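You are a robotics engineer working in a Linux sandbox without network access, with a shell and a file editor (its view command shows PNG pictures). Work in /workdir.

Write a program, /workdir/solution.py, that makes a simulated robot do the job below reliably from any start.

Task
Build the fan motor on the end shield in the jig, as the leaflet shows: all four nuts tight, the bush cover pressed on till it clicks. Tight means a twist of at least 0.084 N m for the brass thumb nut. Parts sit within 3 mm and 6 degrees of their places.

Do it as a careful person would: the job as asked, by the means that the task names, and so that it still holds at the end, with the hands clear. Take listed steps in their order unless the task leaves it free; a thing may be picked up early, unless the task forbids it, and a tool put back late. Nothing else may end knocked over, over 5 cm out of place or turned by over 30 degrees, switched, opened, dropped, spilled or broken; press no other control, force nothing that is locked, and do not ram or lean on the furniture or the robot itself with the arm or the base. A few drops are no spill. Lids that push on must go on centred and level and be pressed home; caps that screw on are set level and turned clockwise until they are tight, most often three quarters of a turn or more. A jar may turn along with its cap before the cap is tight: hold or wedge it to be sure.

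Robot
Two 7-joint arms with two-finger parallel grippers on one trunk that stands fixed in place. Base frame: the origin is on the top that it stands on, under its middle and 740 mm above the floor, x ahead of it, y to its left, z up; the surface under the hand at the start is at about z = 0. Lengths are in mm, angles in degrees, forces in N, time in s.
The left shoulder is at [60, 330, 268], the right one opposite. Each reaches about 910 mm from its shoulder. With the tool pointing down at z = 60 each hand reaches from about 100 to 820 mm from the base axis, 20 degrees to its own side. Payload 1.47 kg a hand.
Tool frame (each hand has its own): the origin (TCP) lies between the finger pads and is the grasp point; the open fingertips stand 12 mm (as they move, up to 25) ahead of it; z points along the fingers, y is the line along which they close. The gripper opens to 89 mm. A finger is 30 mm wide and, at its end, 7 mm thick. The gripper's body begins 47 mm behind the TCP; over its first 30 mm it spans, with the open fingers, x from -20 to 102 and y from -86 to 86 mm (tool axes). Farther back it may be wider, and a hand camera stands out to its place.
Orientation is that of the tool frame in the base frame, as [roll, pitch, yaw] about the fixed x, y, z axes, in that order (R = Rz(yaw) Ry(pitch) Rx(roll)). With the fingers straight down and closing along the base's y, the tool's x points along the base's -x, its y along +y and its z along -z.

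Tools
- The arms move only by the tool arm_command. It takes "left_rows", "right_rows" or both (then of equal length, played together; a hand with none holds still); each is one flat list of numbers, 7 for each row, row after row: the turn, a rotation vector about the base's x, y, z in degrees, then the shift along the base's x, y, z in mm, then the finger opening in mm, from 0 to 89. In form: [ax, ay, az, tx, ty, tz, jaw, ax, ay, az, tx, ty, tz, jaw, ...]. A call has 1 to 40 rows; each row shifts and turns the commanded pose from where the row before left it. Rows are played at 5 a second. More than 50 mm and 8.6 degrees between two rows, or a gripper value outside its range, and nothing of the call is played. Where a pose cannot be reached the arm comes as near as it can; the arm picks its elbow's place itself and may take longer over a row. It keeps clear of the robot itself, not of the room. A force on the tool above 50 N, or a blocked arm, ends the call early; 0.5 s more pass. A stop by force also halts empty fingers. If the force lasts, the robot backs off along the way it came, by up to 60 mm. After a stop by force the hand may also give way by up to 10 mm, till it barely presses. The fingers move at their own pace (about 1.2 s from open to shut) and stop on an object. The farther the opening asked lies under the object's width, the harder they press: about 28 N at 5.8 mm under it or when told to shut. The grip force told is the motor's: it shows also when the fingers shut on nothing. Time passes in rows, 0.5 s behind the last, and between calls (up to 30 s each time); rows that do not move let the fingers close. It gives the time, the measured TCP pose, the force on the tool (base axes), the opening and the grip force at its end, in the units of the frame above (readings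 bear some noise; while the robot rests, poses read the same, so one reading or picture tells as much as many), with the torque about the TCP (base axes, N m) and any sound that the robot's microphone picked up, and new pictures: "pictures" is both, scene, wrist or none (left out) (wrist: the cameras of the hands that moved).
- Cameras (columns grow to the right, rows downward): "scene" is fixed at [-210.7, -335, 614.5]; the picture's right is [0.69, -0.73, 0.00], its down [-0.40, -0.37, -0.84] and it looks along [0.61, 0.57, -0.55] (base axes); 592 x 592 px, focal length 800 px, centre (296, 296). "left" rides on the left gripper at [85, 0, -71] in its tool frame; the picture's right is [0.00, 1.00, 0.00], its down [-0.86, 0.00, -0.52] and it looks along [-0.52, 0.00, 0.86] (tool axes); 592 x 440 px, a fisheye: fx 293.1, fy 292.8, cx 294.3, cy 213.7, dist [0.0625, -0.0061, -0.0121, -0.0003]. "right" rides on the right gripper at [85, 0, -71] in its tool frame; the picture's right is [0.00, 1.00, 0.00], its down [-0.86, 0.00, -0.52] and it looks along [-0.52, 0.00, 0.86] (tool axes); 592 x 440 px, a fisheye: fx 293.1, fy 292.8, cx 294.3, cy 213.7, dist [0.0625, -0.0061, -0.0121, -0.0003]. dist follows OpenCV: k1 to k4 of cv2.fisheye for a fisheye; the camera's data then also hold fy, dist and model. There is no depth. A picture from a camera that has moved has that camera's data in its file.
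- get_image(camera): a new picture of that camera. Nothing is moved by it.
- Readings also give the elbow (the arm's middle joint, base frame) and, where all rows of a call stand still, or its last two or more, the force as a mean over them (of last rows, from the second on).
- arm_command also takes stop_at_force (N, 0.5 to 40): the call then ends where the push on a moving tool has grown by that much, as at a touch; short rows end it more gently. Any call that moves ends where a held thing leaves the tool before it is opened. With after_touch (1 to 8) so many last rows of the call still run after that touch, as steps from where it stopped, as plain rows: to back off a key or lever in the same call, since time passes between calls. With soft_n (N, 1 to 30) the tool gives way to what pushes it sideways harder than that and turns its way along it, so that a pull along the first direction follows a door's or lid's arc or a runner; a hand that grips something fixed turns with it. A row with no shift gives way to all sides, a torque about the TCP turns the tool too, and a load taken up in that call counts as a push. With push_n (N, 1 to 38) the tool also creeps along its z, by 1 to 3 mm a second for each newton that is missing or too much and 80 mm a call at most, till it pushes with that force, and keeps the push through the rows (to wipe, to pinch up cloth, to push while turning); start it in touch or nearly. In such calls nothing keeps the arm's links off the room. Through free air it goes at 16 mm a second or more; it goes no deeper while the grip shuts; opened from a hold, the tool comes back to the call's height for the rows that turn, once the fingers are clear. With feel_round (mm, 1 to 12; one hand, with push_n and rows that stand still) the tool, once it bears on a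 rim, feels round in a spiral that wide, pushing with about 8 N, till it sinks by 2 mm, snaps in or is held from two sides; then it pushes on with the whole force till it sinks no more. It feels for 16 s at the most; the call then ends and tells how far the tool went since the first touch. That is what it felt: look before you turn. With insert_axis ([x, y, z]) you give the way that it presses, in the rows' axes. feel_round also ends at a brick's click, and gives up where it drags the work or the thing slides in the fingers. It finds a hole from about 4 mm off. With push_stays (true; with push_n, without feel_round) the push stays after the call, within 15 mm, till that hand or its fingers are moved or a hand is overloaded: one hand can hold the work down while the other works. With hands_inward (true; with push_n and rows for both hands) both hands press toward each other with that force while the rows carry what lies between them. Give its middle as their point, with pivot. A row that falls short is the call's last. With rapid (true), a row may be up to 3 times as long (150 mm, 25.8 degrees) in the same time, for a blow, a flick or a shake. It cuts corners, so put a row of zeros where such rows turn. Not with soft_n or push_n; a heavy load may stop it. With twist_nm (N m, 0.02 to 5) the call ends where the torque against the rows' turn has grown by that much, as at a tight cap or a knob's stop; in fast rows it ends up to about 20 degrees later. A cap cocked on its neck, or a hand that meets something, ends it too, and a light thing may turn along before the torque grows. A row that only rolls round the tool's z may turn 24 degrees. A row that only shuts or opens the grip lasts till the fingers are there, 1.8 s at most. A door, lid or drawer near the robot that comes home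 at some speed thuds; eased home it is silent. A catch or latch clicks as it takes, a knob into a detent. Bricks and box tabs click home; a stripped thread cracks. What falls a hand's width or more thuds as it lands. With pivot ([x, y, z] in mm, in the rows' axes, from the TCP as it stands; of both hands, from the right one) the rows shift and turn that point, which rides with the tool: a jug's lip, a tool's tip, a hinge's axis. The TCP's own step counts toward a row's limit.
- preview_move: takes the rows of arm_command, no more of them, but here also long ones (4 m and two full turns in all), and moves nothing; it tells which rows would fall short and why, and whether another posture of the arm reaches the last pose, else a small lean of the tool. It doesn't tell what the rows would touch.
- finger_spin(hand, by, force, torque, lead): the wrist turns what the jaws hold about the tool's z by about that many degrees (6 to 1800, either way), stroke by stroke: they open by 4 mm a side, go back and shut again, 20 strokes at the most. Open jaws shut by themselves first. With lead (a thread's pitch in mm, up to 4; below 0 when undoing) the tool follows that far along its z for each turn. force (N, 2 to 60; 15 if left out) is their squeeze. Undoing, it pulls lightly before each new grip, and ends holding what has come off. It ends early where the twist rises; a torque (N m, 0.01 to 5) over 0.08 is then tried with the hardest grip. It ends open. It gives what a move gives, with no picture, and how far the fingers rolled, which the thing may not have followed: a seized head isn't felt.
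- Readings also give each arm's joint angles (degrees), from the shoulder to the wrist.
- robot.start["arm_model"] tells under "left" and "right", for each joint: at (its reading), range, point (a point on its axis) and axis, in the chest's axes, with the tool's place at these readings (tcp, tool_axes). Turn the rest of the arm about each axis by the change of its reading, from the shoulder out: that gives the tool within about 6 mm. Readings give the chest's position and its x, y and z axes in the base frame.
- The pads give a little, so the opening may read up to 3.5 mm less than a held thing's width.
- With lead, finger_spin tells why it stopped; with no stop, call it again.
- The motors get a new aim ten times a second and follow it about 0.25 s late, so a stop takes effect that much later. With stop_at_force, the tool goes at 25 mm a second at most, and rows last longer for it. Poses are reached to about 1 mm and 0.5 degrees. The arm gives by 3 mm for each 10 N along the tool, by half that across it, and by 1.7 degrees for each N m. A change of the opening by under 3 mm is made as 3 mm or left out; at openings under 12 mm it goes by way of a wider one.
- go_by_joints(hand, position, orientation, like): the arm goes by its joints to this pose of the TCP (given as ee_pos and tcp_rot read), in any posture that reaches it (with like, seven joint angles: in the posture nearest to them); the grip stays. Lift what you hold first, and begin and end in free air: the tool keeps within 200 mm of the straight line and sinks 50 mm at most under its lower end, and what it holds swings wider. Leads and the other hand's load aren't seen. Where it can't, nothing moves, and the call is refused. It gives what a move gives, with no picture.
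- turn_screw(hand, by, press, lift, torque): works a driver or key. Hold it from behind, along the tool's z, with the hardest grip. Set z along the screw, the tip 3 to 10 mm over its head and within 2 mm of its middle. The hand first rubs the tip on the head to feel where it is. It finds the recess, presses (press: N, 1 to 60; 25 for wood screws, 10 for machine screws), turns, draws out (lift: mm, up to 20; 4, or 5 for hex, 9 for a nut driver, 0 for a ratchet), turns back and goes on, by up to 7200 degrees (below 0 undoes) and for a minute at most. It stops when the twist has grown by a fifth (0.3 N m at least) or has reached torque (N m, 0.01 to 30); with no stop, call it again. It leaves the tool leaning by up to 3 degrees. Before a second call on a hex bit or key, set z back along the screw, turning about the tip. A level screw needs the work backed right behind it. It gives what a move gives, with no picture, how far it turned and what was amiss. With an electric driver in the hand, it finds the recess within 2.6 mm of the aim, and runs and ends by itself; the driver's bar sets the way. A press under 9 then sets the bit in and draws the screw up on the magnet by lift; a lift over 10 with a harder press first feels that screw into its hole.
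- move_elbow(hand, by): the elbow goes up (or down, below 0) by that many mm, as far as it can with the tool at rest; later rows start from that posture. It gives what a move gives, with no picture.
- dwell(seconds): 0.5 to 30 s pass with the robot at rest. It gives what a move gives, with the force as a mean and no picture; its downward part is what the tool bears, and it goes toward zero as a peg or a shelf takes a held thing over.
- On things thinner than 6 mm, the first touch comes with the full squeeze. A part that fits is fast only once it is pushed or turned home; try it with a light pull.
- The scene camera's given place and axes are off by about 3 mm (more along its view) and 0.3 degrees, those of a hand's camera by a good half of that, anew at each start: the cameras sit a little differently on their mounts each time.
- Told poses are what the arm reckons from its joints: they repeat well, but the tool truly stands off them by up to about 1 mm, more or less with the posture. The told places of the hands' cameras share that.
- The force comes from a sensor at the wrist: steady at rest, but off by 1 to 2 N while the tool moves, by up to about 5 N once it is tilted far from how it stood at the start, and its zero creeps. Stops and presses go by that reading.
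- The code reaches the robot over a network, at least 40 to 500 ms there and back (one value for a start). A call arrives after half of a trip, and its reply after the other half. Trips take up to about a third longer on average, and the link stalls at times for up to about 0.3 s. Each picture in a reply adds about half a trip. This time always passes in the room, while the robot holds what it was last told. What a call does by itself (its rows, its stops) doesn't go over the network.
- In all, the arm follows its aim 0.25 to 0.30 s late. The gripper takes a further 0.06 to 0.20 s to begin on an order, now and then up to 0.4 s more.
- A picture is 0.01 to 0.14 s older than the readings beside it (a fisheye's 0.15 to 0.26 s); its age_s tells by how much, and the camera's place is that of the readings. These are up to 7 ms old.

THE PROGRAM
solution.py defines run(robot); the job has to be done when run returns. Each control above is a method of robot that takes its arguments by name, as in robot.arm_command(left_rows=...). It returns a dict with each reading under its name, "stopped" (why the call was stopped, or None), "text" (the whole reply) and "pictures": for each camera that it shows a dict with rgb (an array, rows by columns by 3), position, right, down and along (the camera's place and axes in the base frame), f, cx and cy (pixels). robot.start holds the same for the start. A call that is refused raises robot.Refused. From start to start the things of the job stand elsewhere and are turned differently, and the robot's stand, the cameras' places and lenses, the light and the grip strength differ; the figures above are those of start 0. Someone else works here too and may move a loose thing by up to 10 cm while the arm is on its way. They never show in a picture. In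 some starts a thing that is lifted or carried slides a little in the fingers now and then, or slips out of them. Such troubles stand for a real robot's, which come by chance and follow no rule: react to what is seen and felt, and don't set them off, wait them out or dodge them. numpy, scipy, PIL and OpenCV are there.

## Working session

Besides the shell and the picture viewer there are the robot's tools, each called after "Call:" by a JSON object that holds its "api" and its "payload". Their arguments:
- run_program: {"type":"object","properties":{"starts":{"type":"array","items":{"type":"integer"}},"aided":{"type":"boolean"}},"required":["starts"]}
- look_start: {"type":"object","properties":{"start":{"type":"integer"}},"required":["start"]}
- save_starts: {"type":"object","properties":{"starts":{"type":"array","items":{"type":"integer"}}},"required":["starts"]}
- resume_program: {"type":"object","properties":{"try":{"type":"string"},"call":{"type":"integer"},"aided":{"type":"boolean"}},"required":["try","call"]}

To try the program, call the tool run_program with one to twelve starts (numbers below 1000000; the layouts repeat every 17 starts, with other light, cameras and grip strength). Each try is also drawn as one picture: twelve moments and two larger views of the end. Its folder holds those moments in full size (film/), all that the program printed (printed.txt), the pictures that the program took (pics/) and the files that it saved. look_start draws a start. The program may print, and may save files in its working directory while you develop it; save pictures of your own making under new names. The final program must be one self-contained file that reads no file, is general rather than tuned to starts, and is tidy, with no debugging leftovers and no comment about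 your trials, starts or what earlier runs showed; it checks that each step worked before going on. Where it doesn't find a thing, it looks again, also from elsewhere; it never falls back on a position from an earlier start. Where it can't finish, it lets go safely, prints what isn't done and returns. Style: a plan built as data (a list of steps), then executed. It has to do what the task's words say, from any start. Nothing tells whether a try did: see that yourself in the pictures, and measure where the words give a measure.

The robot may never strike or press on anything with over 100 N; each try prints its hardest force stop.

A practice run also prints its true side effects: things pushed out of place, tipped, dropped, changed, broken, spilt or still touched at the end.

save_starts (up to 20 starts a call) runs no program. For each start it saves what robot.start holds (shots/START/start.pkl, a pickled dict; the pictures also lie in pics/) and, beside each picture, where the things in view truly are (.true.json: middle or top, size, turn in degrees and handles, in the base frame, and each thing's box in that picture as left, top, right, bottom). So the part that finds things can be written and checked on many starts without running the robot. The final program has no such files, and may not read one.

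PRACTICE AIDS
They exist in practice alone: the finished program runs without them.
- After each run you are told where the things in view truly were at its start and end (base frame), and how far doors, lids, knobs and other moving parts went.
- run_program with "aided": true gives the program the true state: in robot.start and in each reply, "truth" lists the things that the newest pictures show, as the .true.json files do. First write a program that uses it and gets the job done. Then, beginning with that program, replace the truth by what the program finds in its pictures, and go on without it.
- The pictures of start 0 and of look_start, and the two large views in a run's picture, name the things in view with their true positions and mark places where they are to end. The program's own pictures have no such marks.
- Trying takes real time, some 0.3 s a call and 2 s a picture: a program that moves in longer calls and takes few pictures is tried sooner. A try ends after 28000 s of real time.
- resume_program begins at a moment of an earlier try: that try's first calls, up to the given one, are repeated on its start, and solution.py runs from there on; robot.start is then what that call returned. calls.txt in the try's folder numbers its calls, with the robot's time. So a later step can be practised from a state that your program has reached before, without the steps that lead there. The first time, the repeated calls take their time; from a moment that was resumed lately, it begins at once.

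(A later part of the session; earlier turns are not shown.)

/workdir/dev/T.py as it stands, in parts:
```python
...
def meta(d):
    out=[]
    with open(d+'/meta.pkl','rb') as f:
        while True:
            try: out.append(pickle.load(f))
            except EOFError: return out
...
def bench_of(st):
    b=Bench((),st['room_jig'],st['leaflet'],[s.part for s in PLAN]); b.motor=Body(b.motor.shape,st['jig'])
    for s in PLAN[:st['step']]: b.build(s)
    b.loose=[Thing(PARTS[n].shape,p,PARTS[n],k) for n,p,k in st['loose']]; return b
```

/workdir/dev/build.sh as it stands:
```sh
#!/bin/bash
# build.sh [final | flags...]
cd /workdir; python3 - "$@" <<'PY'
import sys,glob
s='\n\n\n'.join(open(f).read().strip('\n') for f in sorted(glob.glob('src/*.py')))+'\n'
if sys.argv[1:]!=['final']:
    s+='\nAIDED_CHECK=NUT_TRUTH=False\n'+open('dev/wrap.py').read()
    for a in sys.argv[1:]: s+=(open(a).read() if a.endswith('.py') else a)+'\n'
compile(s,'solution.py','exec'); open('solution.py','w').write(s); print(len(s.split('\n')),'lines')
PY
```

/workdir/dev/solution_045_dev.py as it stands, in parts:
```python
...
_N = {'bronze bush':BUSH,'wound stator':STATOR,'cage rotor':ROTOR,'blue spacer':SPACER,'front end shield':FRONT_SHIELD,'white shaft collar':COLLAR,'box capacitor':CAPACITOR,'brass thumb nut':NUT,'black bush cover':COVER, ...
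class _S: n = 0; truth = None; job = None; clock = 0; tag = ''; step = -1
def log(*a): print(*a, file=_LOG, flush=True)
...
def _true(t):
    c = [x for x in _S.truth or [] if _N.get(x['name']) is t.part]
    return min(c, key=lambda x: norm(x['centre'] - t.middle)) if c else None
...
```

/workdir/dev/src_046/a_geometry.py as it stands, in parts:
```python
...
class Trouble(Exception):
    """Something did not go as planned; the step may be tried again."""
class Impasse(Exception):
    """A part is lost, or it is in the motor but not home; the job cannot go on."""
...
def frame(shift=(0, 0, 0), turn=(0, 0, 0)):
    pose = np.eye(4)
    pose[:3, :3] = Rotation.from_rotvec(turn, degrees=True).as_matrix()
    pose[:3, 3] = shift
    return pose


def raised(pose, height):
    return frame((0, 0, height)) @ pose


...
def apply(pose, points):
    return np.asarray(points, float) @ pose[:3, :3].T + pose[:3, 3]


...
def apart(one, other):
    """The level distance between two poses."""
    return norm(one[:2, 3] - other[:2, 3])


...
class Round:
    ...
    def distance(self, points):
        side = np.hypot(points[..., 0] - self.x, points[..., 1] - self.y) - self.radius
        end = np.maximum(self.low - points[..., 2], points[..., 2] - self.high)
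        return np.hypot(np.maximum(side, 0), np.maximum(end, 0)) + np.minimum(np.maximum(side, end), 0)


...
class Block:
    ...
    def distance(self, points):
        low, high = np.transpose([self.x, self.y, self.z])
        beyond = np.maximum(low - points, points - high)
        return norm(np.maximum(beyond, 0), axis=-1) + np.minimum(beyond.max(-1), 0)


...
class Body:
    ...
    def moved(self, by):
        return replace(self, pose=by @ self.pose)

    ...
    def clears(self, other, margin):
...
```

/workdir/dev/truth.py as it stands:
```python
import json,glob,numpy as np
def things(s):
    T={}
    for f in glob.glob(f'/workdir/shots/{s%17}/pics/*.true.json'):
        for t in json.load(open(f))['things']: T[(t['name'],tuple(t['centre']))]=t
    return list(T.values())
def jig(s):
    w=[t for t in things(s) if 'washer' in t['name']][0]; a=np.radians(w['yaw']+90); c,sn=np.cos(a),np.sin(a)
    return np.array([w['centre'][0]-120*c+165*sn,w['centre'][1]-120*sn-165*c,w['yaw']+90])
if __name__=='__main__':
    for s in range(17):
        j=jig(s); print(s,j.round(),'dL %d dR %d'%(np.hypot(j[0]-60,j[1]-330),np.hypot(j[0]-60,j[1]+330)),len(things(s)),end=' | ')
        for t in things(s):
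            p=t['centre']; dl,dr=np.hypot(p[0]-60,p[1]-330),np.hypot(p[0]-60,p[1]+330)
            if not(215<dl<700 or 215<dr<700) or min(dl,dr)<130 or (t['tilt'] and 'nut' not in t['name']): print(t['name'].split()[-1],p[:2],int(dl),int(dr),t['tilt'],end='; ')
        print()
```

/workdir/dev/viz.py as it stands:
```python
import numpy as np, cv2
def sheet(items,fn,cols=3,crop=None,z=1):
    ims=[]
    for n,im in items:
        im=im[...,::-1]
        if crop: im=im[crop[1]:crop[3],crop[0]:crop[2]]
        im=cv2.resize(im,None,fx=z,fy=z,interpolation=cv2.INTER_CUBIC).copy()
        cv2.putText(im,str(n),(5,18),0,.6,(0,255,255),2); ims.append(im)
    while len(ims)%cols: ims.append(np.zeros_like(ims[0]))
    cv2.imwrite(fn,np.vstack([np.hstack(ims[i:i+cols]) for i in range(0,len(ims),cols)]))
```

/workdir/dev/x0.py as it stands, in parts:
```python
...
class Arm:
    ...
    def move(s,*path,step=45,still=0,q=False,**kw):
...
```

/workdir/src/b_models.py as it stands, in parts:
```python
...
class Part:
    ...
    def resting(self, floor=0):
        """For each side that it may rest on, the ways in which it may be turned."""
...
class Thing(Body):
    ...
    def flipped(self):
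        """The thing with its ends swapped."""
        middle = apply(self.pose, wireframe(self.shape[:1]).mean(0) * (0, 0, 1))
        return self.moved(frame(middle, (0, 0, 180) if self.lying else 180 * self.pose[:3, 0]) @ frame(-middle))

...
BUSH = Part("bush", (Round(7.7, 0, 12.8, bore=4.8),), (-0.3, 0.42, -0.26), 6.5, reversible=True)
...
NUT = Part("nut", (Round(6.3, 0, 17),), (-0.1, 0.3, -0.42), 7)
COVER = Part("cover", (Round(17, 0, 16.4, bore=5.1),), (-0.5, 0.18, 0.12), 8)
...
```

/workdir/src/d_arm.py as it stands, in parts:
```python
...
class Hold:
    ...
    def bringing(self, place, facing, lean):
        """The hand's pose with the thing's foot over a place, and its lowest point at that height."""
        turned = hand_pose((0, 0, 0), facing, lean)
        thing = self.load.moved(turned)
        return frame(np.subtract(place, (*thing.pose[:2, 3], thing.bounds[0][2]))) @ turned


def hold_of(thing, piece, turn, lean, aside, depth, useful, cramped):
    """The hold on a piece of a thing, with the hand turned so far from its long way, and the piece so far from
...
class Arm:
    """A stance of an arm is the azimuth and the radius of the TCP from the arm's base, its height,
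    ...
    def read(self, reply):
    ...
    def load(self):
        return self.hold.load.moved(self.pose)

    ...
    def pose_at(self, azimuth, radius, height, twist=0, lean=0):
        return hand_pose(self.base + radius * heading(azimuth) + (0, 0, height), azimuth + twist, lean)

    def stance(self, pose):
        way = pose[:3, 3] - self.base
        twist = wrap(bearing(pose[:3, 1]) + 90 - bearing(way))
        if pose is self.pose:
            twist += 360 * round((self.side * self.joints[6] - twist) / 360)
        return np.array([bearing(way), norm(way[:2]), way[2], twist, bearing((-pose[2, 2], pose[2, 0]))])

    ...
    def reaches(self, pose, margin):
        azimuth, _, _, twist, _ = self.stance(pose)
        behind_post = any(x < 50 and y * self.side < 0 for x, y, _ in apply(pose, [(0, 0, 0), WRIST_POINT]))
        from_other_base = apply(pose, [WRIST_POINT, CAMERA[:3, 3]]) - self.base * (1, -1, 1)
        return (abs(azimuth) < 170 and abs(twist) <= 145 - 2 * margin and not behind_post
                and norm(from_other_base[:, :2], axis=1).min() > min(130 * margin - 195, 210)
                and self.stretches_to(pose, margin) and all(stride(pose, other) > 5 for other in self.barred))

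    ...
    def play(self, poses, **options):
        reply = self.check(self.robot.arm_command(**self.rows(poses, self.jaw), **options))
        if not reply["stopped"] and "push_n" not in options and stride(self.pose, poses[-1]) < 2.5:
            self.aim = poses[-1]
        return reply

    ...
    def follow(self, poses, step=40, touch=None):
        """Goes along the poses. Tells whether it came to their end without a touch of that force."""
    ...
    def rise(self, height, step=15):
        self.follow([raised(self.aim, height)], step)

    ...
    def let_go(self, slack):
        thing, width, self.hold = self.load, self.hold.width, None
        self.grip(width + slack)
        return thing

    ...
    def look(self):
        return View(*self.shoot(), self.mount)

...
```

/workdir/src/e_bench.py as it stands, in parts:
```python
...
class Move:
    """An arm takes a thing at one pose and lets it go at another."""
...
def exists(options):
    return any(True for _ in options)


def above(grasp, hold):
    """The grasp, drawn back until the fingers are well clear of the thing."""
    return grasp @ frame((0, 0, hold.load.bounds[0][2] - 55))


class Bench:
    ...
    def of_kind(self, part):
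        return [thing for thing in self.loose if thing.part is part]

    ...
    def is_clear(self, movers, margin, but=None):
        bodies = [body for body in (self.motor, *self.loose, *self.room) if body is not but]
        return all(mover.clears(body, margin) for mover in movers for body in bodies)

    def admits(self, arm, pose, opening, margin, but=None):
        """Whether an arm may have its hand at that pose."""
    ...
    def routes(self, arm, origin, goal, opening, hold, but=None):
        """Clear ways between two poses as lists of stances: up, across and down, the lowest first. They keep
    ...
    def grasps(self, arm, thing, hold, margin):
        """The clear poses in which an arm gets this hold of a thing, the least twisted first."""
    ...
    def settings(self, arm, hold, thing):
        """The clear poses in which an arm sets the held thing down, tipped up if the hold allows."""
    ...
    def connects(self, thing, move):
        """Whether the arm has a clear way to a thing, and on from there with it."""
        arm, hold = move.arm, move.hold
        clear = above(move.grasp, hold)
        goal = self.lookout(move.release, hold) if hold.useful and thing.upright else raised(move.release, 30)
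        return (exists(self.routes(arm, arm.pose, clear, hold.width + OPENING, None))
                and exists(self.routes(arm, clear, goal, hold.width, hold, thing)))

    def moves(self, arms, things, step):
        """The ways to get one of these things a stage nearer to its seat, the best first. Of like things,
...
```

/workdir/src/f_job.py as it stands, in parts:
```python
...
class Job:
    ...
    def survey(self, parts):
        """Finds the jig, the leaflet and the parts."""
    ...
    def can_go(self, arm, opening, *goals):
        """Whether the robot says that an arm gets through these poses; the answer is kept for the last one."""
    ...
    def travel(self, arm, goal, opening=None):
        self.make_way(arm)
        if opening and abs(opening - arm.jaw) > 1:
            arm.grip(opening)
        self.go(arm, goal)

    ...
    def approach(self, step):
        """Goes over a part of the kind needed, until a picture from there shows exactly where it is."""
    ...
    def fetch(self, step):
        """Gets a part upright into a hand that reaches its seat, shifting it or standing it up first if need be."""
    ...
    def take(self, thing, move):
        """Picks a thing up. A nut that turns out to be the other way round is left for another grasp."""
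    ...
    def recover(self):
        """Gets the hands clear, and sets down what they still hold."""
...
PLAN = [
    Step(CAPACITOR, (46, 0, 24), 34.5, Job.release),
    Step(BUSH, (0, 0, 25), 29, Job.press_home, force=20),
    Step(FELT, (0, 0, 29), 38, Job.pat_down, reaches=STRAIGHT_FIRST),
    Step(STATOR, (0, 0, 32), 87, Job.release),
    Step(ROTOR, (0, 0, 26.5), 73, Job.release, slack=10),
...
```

View /workdir/dev/a.png

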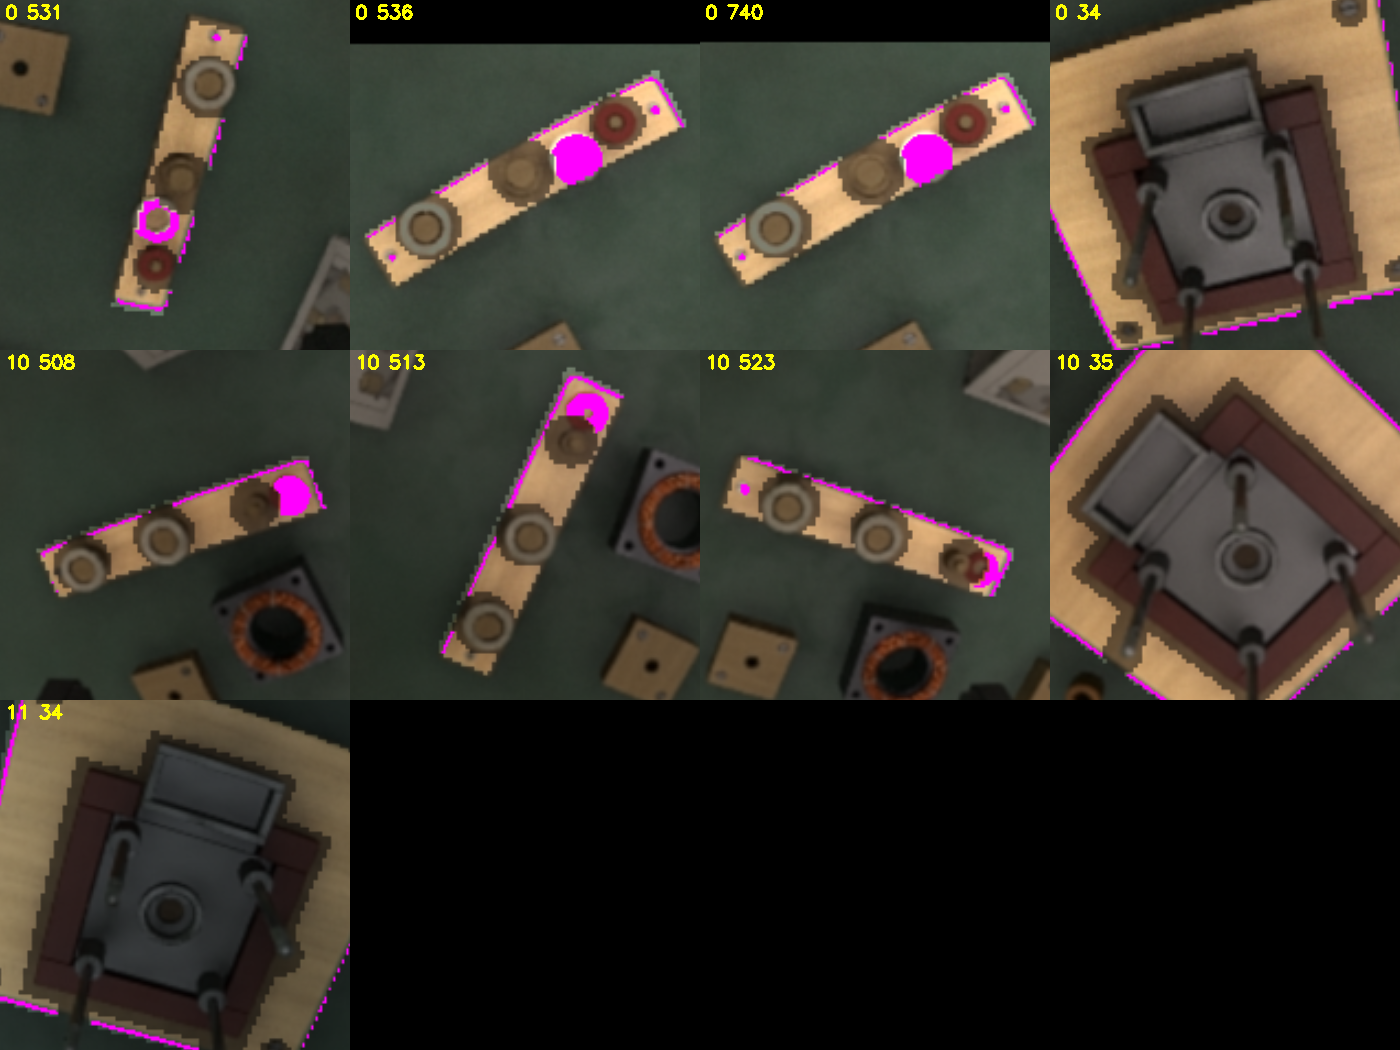

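```bash
cd /workdir; cat dev/dry.py | head -80; cat > dev/probe10.py <<'E'
OVERTURN, ON_BAR, ON_PLATE, N_BAR, N_PLATE = [14, 7], [2, 6], [0, 1, 2, 5, 6, 8, 8, 14, 15], 1, 2
def _lies(job, robot, arm, part, tag):
    seen = {}
    for c in (arm.name, 'scene'):
        for t in robot.r.get_image(camera=c).get('truth') or []:
            if _N.get(t['name']) is part: seen[tuple(t['centre'])] = t
    out = [f"jig{apply(inv(job.bench.motor.pose), t['centre']).round()} tilt {t['tilt']}" for t in seen.values()
           if not any(norm(o.middle - t['centre']) < 8 for o in job.bench.of_kind(part))]
    log(' ' + tag, part.name, *out); return ' '.join(out)
def _overturn(job, step):
    b = job.bench; thing, move = job.approach(step)
    hold = hold_of(thing, thing.shape, 0, -45, 8 if step.part is COVER else 0, 8, True, False)
    for arm in job.arms:
        for grasp in b.grasps(arm, thing, hold, 3):
            for release in islice(b.settings(arm, hold, thing.flipped()), 3):
                m = Move(arm, hold, grasp, release)
                if b.connects(thing, m) and job.can_go(arm, 70, above(grasp, hold), grasp) and job.can_go(arm, 70, raised(release, 60), release):
                    job.take(thing, m)
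                    st = arm.stance(release); st[4] = 80; st[2] += 22
                    job.travel(arm, raised(release, 40)); arm.follow([arm.pose_at(*st)], 10, touch=4)
                    arm.let_go(12); arm.rise(45, 8); job.last_seen = release
                    return arm
    raise Trouble('probe cannot overturn')
def _put(job, step, rng, spots):
    b = job.bench; move = job.fetch(step); arm = move.arm; hold = arm.hold; J = b.motor.pose
    for spot in spots:
        for facing in rng.permutation(np.arange(0, 360, 30)):
            for up in (4, 15, 30):
                pose = raised(hold.bringing(apply(J, spot), facing, 0), up)
                if arm.reaches(pose, 3) and b.admits(arm, pose, hold.width + 8, 2) and b.is_clear([hold.load.moved(pose)], 1) and exists(b.routes(arm, arm.pose, raised(pose, 100), arm.width, hold)) and job.can_go(arm, 60, raised(pose, 100), pose):
                    job.travel(arm, raised(pose, 100)); arm.follow([pose], 6, touch=4)
                    if step.part is NUT and rng.random() < .7:
                        arm.hold = None; arm.jaw = hold.width + 8
                        arm.play([pose @ frame((0, 3 * k, 0)) for k in (0, 0, 0, 1, 2, 3)])
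                    else: arm.let_go(8)
                    arm.rise(100, 10); job.last_seen = pose
                    return arm
    raise Trouble('probe cannot put')
def _run(robot):
    rng = np.random.default_rng(int(abs(robot.start['pictures']['scene']['rgb'].astype(int).sum())))
    job = Job(robot); job.survey([s.part for s in PLAN]); b = job.bench
    todo = [(k, 'over') for k in OVERTURN] + [(k, 'bar') for k in rng.choice(ON_BAR, N_BAR, replace=False)] + [(k, 'plate') for k in rng.choice(ON_PLATE, N_PLATE, replace=False)]
    for k, how in todo:
        step = PLAN[k]; log('PROBE', k, how, step.part.name, 'call', _S.n); job.vain_searches = 0; fell = '?'; notes = []
        try:
            if how == 'over': arm = _overturn(job, step)
            elif how == 'bar': arm = _put(job, step, rng, [(120 + rng.uniform(-4, 4), y + rng.uniform(-3, 3), 8) for y in rng.permutation([145, 190, 190, 247])])
            else:
                ps = [p for p in np.c_[rng.uniform(-48, 68, 200), rng.uniform(-63, 63, 200), np.full(200, 20)] if b.motor.distance(apply(b.motor.pose, p + (0, 0, 14))) > 10]
                arm = _put(job, step, rng, ps[:12])
            spared = b.of_kind(step.part)
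            fell = _lies(job, robot, arm, step.part, 'FELL')
            kinds = b.of_kind; b.of_kind = lambda part: [t for t in kinds(part) if not any(apart(t.pose, s.pose) < 8 for s in spared)]
            for tries in range(5):
                try: job.recover(); move = job.fetch(step); break
                except job.troubles as e: notes.append(str(e)); log(' TROUBLE', e)
            else: raise Impasse('gave up')
            arm = move.arm; _S.tag = 'held'; arm.look(); t = _true(arm.load)
            result = f"HELD tilt {t and t['tilt']} off {t and (t['centre'] - arm.load.middle).round()}"
        except (Impasse, *job.troubles) as e: result = f'FAILED {e}'
        b.__dict__.pop('of_kind', None)
        log('RESULT', how, step.part.name, fell, '=>', result, notes); print(how, step.part.name, fell, '=>', result, len(notes))
        with suppress(*job.troubles): job.recover()
_wrapped = run
def run(robot):
    _wrapped(robot)
    raise SystemError('end of probe')
E
dev/build.sh dev/probe10.py
```

```text
import sys; exec(open('/workdir/dev/T.py').read())
import kin; _m=pickle.load(open('/workdir/shots/0/start.pkl','rb'))['arm_model']; KIN={h:kin.Kin(_m[h]) for h in ('left','right')}
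class Fake:
    Refused=OSError
    def __init__(s):
        s.P={'left':hand_pose((321,260,340),-15),'right':hand_pose((321,-260,340),15)}; s.w={'left':88,'right':88}; s.n=0; s.start=s.reply()
    def reply(s):
        o={'stopped':None,'text':''}
        for h,T in s.P.items():
            o[h+'_ee_pos']=T[:3,3]; o[h+'_tcp_rot']=Rotation.from_matrix(T[:3,:3]).as_euler('xyz',degrees=True); o[h+'_width']=s.w[h]; o[h+'_joint angles']=[0]*7; o[h+'_finger_force']=5; o[h+'_contact_force']=[0,0,0]; o[h+'_elbow']=np.array([60,330 if h=='left' else -330,500])
        return o
    def arm_command(s,left_rows=None,right_rows=None,**k):
        h='left' if left_rows else 'right'; R=np.reshape(left_rows or right_rows,(-1,7)); assert len(R)<=40
        for r in R:
            assert norm(r[:3])<8.6 and norm(r[3:6])<50
            T=s.P[h].copy(); T[:3,:3]=frame(turn=r[:3])[:3,:3]@T[:3,:3]; T[:3,3]+=r[3:6]; s.P[h]=T; s.n+=1
        s.w[h]=max(R[-1,6],s.held); return s.reply()
    held=0; hops=0; worst=(0,); lim=np.zeros(7); j6=(180,0); gap=(99,)
    def go_by_joints(s,hand,position,orientation,like):
        T=frame(position,Rotation.from_euler('xyz',orientation,degrees=True).as_rotvec(degrees=True)); arm=s.job.arms[hand=='right']
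        q0,q1=np.array(arm.posture(s.P[hand])),np.array(like); K=KIN[hand]; M=K.fk(q1)[0]
        if stride(M,T)>8: print('IK off',round(stride(M,T)),arm.stance(T).round(),q1.round())
        a,b=arm.stance(s.P[hand].copy()),arm.stance(T); A0=K.fk(q0)[0]
        for u in (.25,.5,.75):
            Q=K.fk(q0+(q1-q0)*u)[0]; N=arm.pose_at(*(a+(b-a)*u)); d=max(norm(apply(Q,p)-apply(N,p)) for p in [(0,0,25),(110,0,-80)])
            s.worst=max(s.worst,(round(d),a.round().tolist(),b.round().tolist()))
            for m in (0,3,6):
                if not s.job.bench.admits(arm,Q,arm.width,m) or arm.hold and not s.job.bench.is_clear([arm.hold.load.moved(Q)],m): s.gap=min(s.gap,(m,a.round().tolist(),b.round().tolist())); break
        s.lim=np.maximum(s.lim,abs(q1)); s.j6=min(s.j6[0],q1[5]),max(s.j6[1],q1[5]); s.hops+=1; s.P[hand]=T; return s.reply()
    def preview_move(s,**k): return {'text':'ok'}
def dry(L):
    r=Fake(); job=r.job=Job(r); j=TR.jig(L); J=frame((*j[:2],0),(0,0,j[2]))
    b=job.bench=Bench(job.arms,J,leaflet_true(L),[s.part for s in PLAN])
    b.loose+=[t for t in tthings(TR.things(L)) if not t.on_post]
    b.loose=[t.settled() if not t.on_post else t for t in b.loose]
    if b.missing(): print('missing',[p.name for p in b.missing()])
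    for a in job.arms:
        a.home=next(p for p in [a.pose_at(az*a.side,260,340) for az in range(60,-46,-15)] if b.admits(a,p,88,40)); job.park(a)
    out=[f'L{L} homes %d %d'%tuple(a.stance(a.home)[0] for a in job.arms)]
    Arm.look=lambda s:None; b.inspect=lambda v,t:t; job.check_load=lambda a:None
    global hollowness
    hollowness=lambda v,n: FLIP and n.lying
    take=job.take
    def tk(t,m):
        r.held=m.hold.width; ok=take(t,m); g=m.arm.stance(m.grasp); e=m.arm.stance(m.release)
        if ok and (V or not(m.hold.useful and (t.upright or t.part is NUT))): out.append(f"{t.part.name[:5]} {m.arm.name[0]} {'use' if m.hold.useful else 'SHIFT'} {g.round().astype(int).tolist()}>{e.round().astype(int).tolist()}")
        return ok
    job.take=tk
    t0=time.process_time()
    for st in PLAN:
        try:
            if not any(t.part is st.part for t in b.loose): raise Trouble('none')
            m=job.fetch(st); a=m.arm
            job.travel(a,b.lookout(m.release,a.hold)); a.follow([raised(m.release,a.pose[2,3]-m.release[2,3]),m.release]); a.let_go(st.slack); b.build(st); job.withdraw(a)
        except Trouble as e:
            out.append(f'!! {st.part.name}: {e}'); b.build(st)
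            for a in job.arms: a.hold=None; r.P[a.name]=a.home; a.read(r.reply())
    print(('\n   ' if V else ' | ').join(out),'| cpu %.0f rows %d hops %d'%(time.process_time()-t0,r.n,r.hops),*(['\n     dev',r.worst,'gap',r.gap,'lim',r.lim.round(),np.round(r.j6)] if os.environ.get('K') else []),flush=True)
V=int(os.environ.get('V',0)); FLIP=bool(int(os.environ.get('FLIP',0)))
for L in map(int,sys.argv[1:]): dry(L)
1855 lines
```

```bash
cd /workdir/dev; cat > t60.py <<'E'
# can parts on the jig's plate be planned for, with the motor as it stands at their step?
exec(open('/workdir/dev/T.py').read())
rng=np.random.default_rng(1)
class R: pass
def arms_for(st):
    r=R(); r.start={}
    out=[]
    for i,n in enumerate(('left','right')):
        H=st['homes'][i]
        r.start.update({n+'_tcp_rot':Rotation.from_matrix(H[:3,:3]).as_euler('xyz',degrees=True),n+'_ee_pos':H[:3,3],n+'_width':88,n+'_finger_force':0,n+'_joint angles':[0]*7,n+'_elbow':[0,0,0],n+'_contact_force':[0,0,0]})
        a=Arm(r,n); a.home=H; out.append(a)
    return out
for d in sorted(glob.glob('/workdir/runs/045_start*'))[int(sys.argv[1])::4]:
    sts={m['state']['step']:m['state'] for m in meta(d) if m['kind']=='step'}
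    for k in (1,5,6,11,13,15):
        if k not in sts: continue
        st=sts[k]; b=bench_of(st); b.arms=arms_for(st); step=PLAN[k]; J=b.motor.pose
        while True:
            ways=step.part.resting(20.); w=ways[1 if step.part in(NUT,BUSH) else 0]; t=w[rng.integers(len(w))]
            p=np.array([rng.uniform(-50,70),rng.uniform(-65,65),0]); t=t.moved(frame(apply(J,p)-t.middle*(1,1,0)-(0,0,J[2,3])))
            if t.moved(frame((0,0,1.5))).clears(b.motor,.3): break
        b.loose.append(t); t0=time.time(); res='NONE'
        for th,mv in islice(b.moves(b.arms,[t],step),30):
            if b.connects(th,mv): res=f'{mv.arm.name} useful {mv.hold.useful} lean {mv.hold.lean}'; break
        print(d[-3:],step.part.name,p[:2].round(),res,'%.0fs'%(time.time()-t0),flush=True)
E
(timeout 280 python3 t60.py 0 > /tmp/a.txt & timeout 280 python3 t60.py 1 > /tmp/b.txt; wait); cat /tmp/a.txt /tmp/b.txt
```

```text
704 bush [ 64. -46.] left useful False lean 0 1s
704 spacer [ 64. -24.] left useful False lean 0 2s
704 washer [68. 60.] left useful True lean 0 0s
704 nut [-31.  61.] left useful False lean 0 2s
704 felt ring [  5. -57.] left useful False lean 0 1s
704 collar [-27. -54.] left useful False lean 0 2s
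708 bush [53. 47.] left useful False lean 0 1s
708 spacer [-17. -64.] left useful True lean 0 0s
708 washer [47. 60.] left useful True lean 0 0s
708 nut [ 8. 51.] left useful False lean 0 2s
708 felt ring [60. 42.] left useful True lean 0 0s
708 collar [  1. -51.] left useful False lean 0 2s
712 bush [-26.  64.] left useful False lean -20 0s
712 spacer [51. 29.] NONE 4s
712 washer [19. 61.] left useful True lean 0 0s
712 nut [22. 54.] left useful True lean 0 1s
712 felt ring [-3. 62.] left useful True lean 0 0s
712 collar [-3. 57.] left useful False lean 0 1s
705 bush [ 64. -46.] left useful False lean 0 2s
705 spacer [ 64. -24.] left useful False lean 0 2s
705 washer [68. 60.] left useful True lean 0 0s
705 nut [-31.  61.] left useful False lean -20 1s
705 felt ring [  5. -57.] left useful False lean 0 1s
705 collar [-27. -54.] left useful False lean 0 3s
709 bush [53. 47.] left useful False lean 0 2s
709 spacer [-17. -64.] left useful True lean 0 0s
709 washer [47. 60.] left useful True lean 0 0s
709 nut [31. 54.] left useful False lean 0 2s
709 felt ring [ 50. -57.] left useful True lean 0 0s
709 collar [ -2. -64.] left useful True lean 0 0s
713 bush [-26.  64.] right useful False lean 0 1s
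713 spacer [51. 29.] NONE 6s
713 washer [19. 61.] left useful True lean 0 0s
713 nut [22. 54.] left useful False lean 0 1s
713 felt ring [-3. 62.] left useful True lean 0 0s
713 collar [-3. 57.] left useful False lean 0 2s
```

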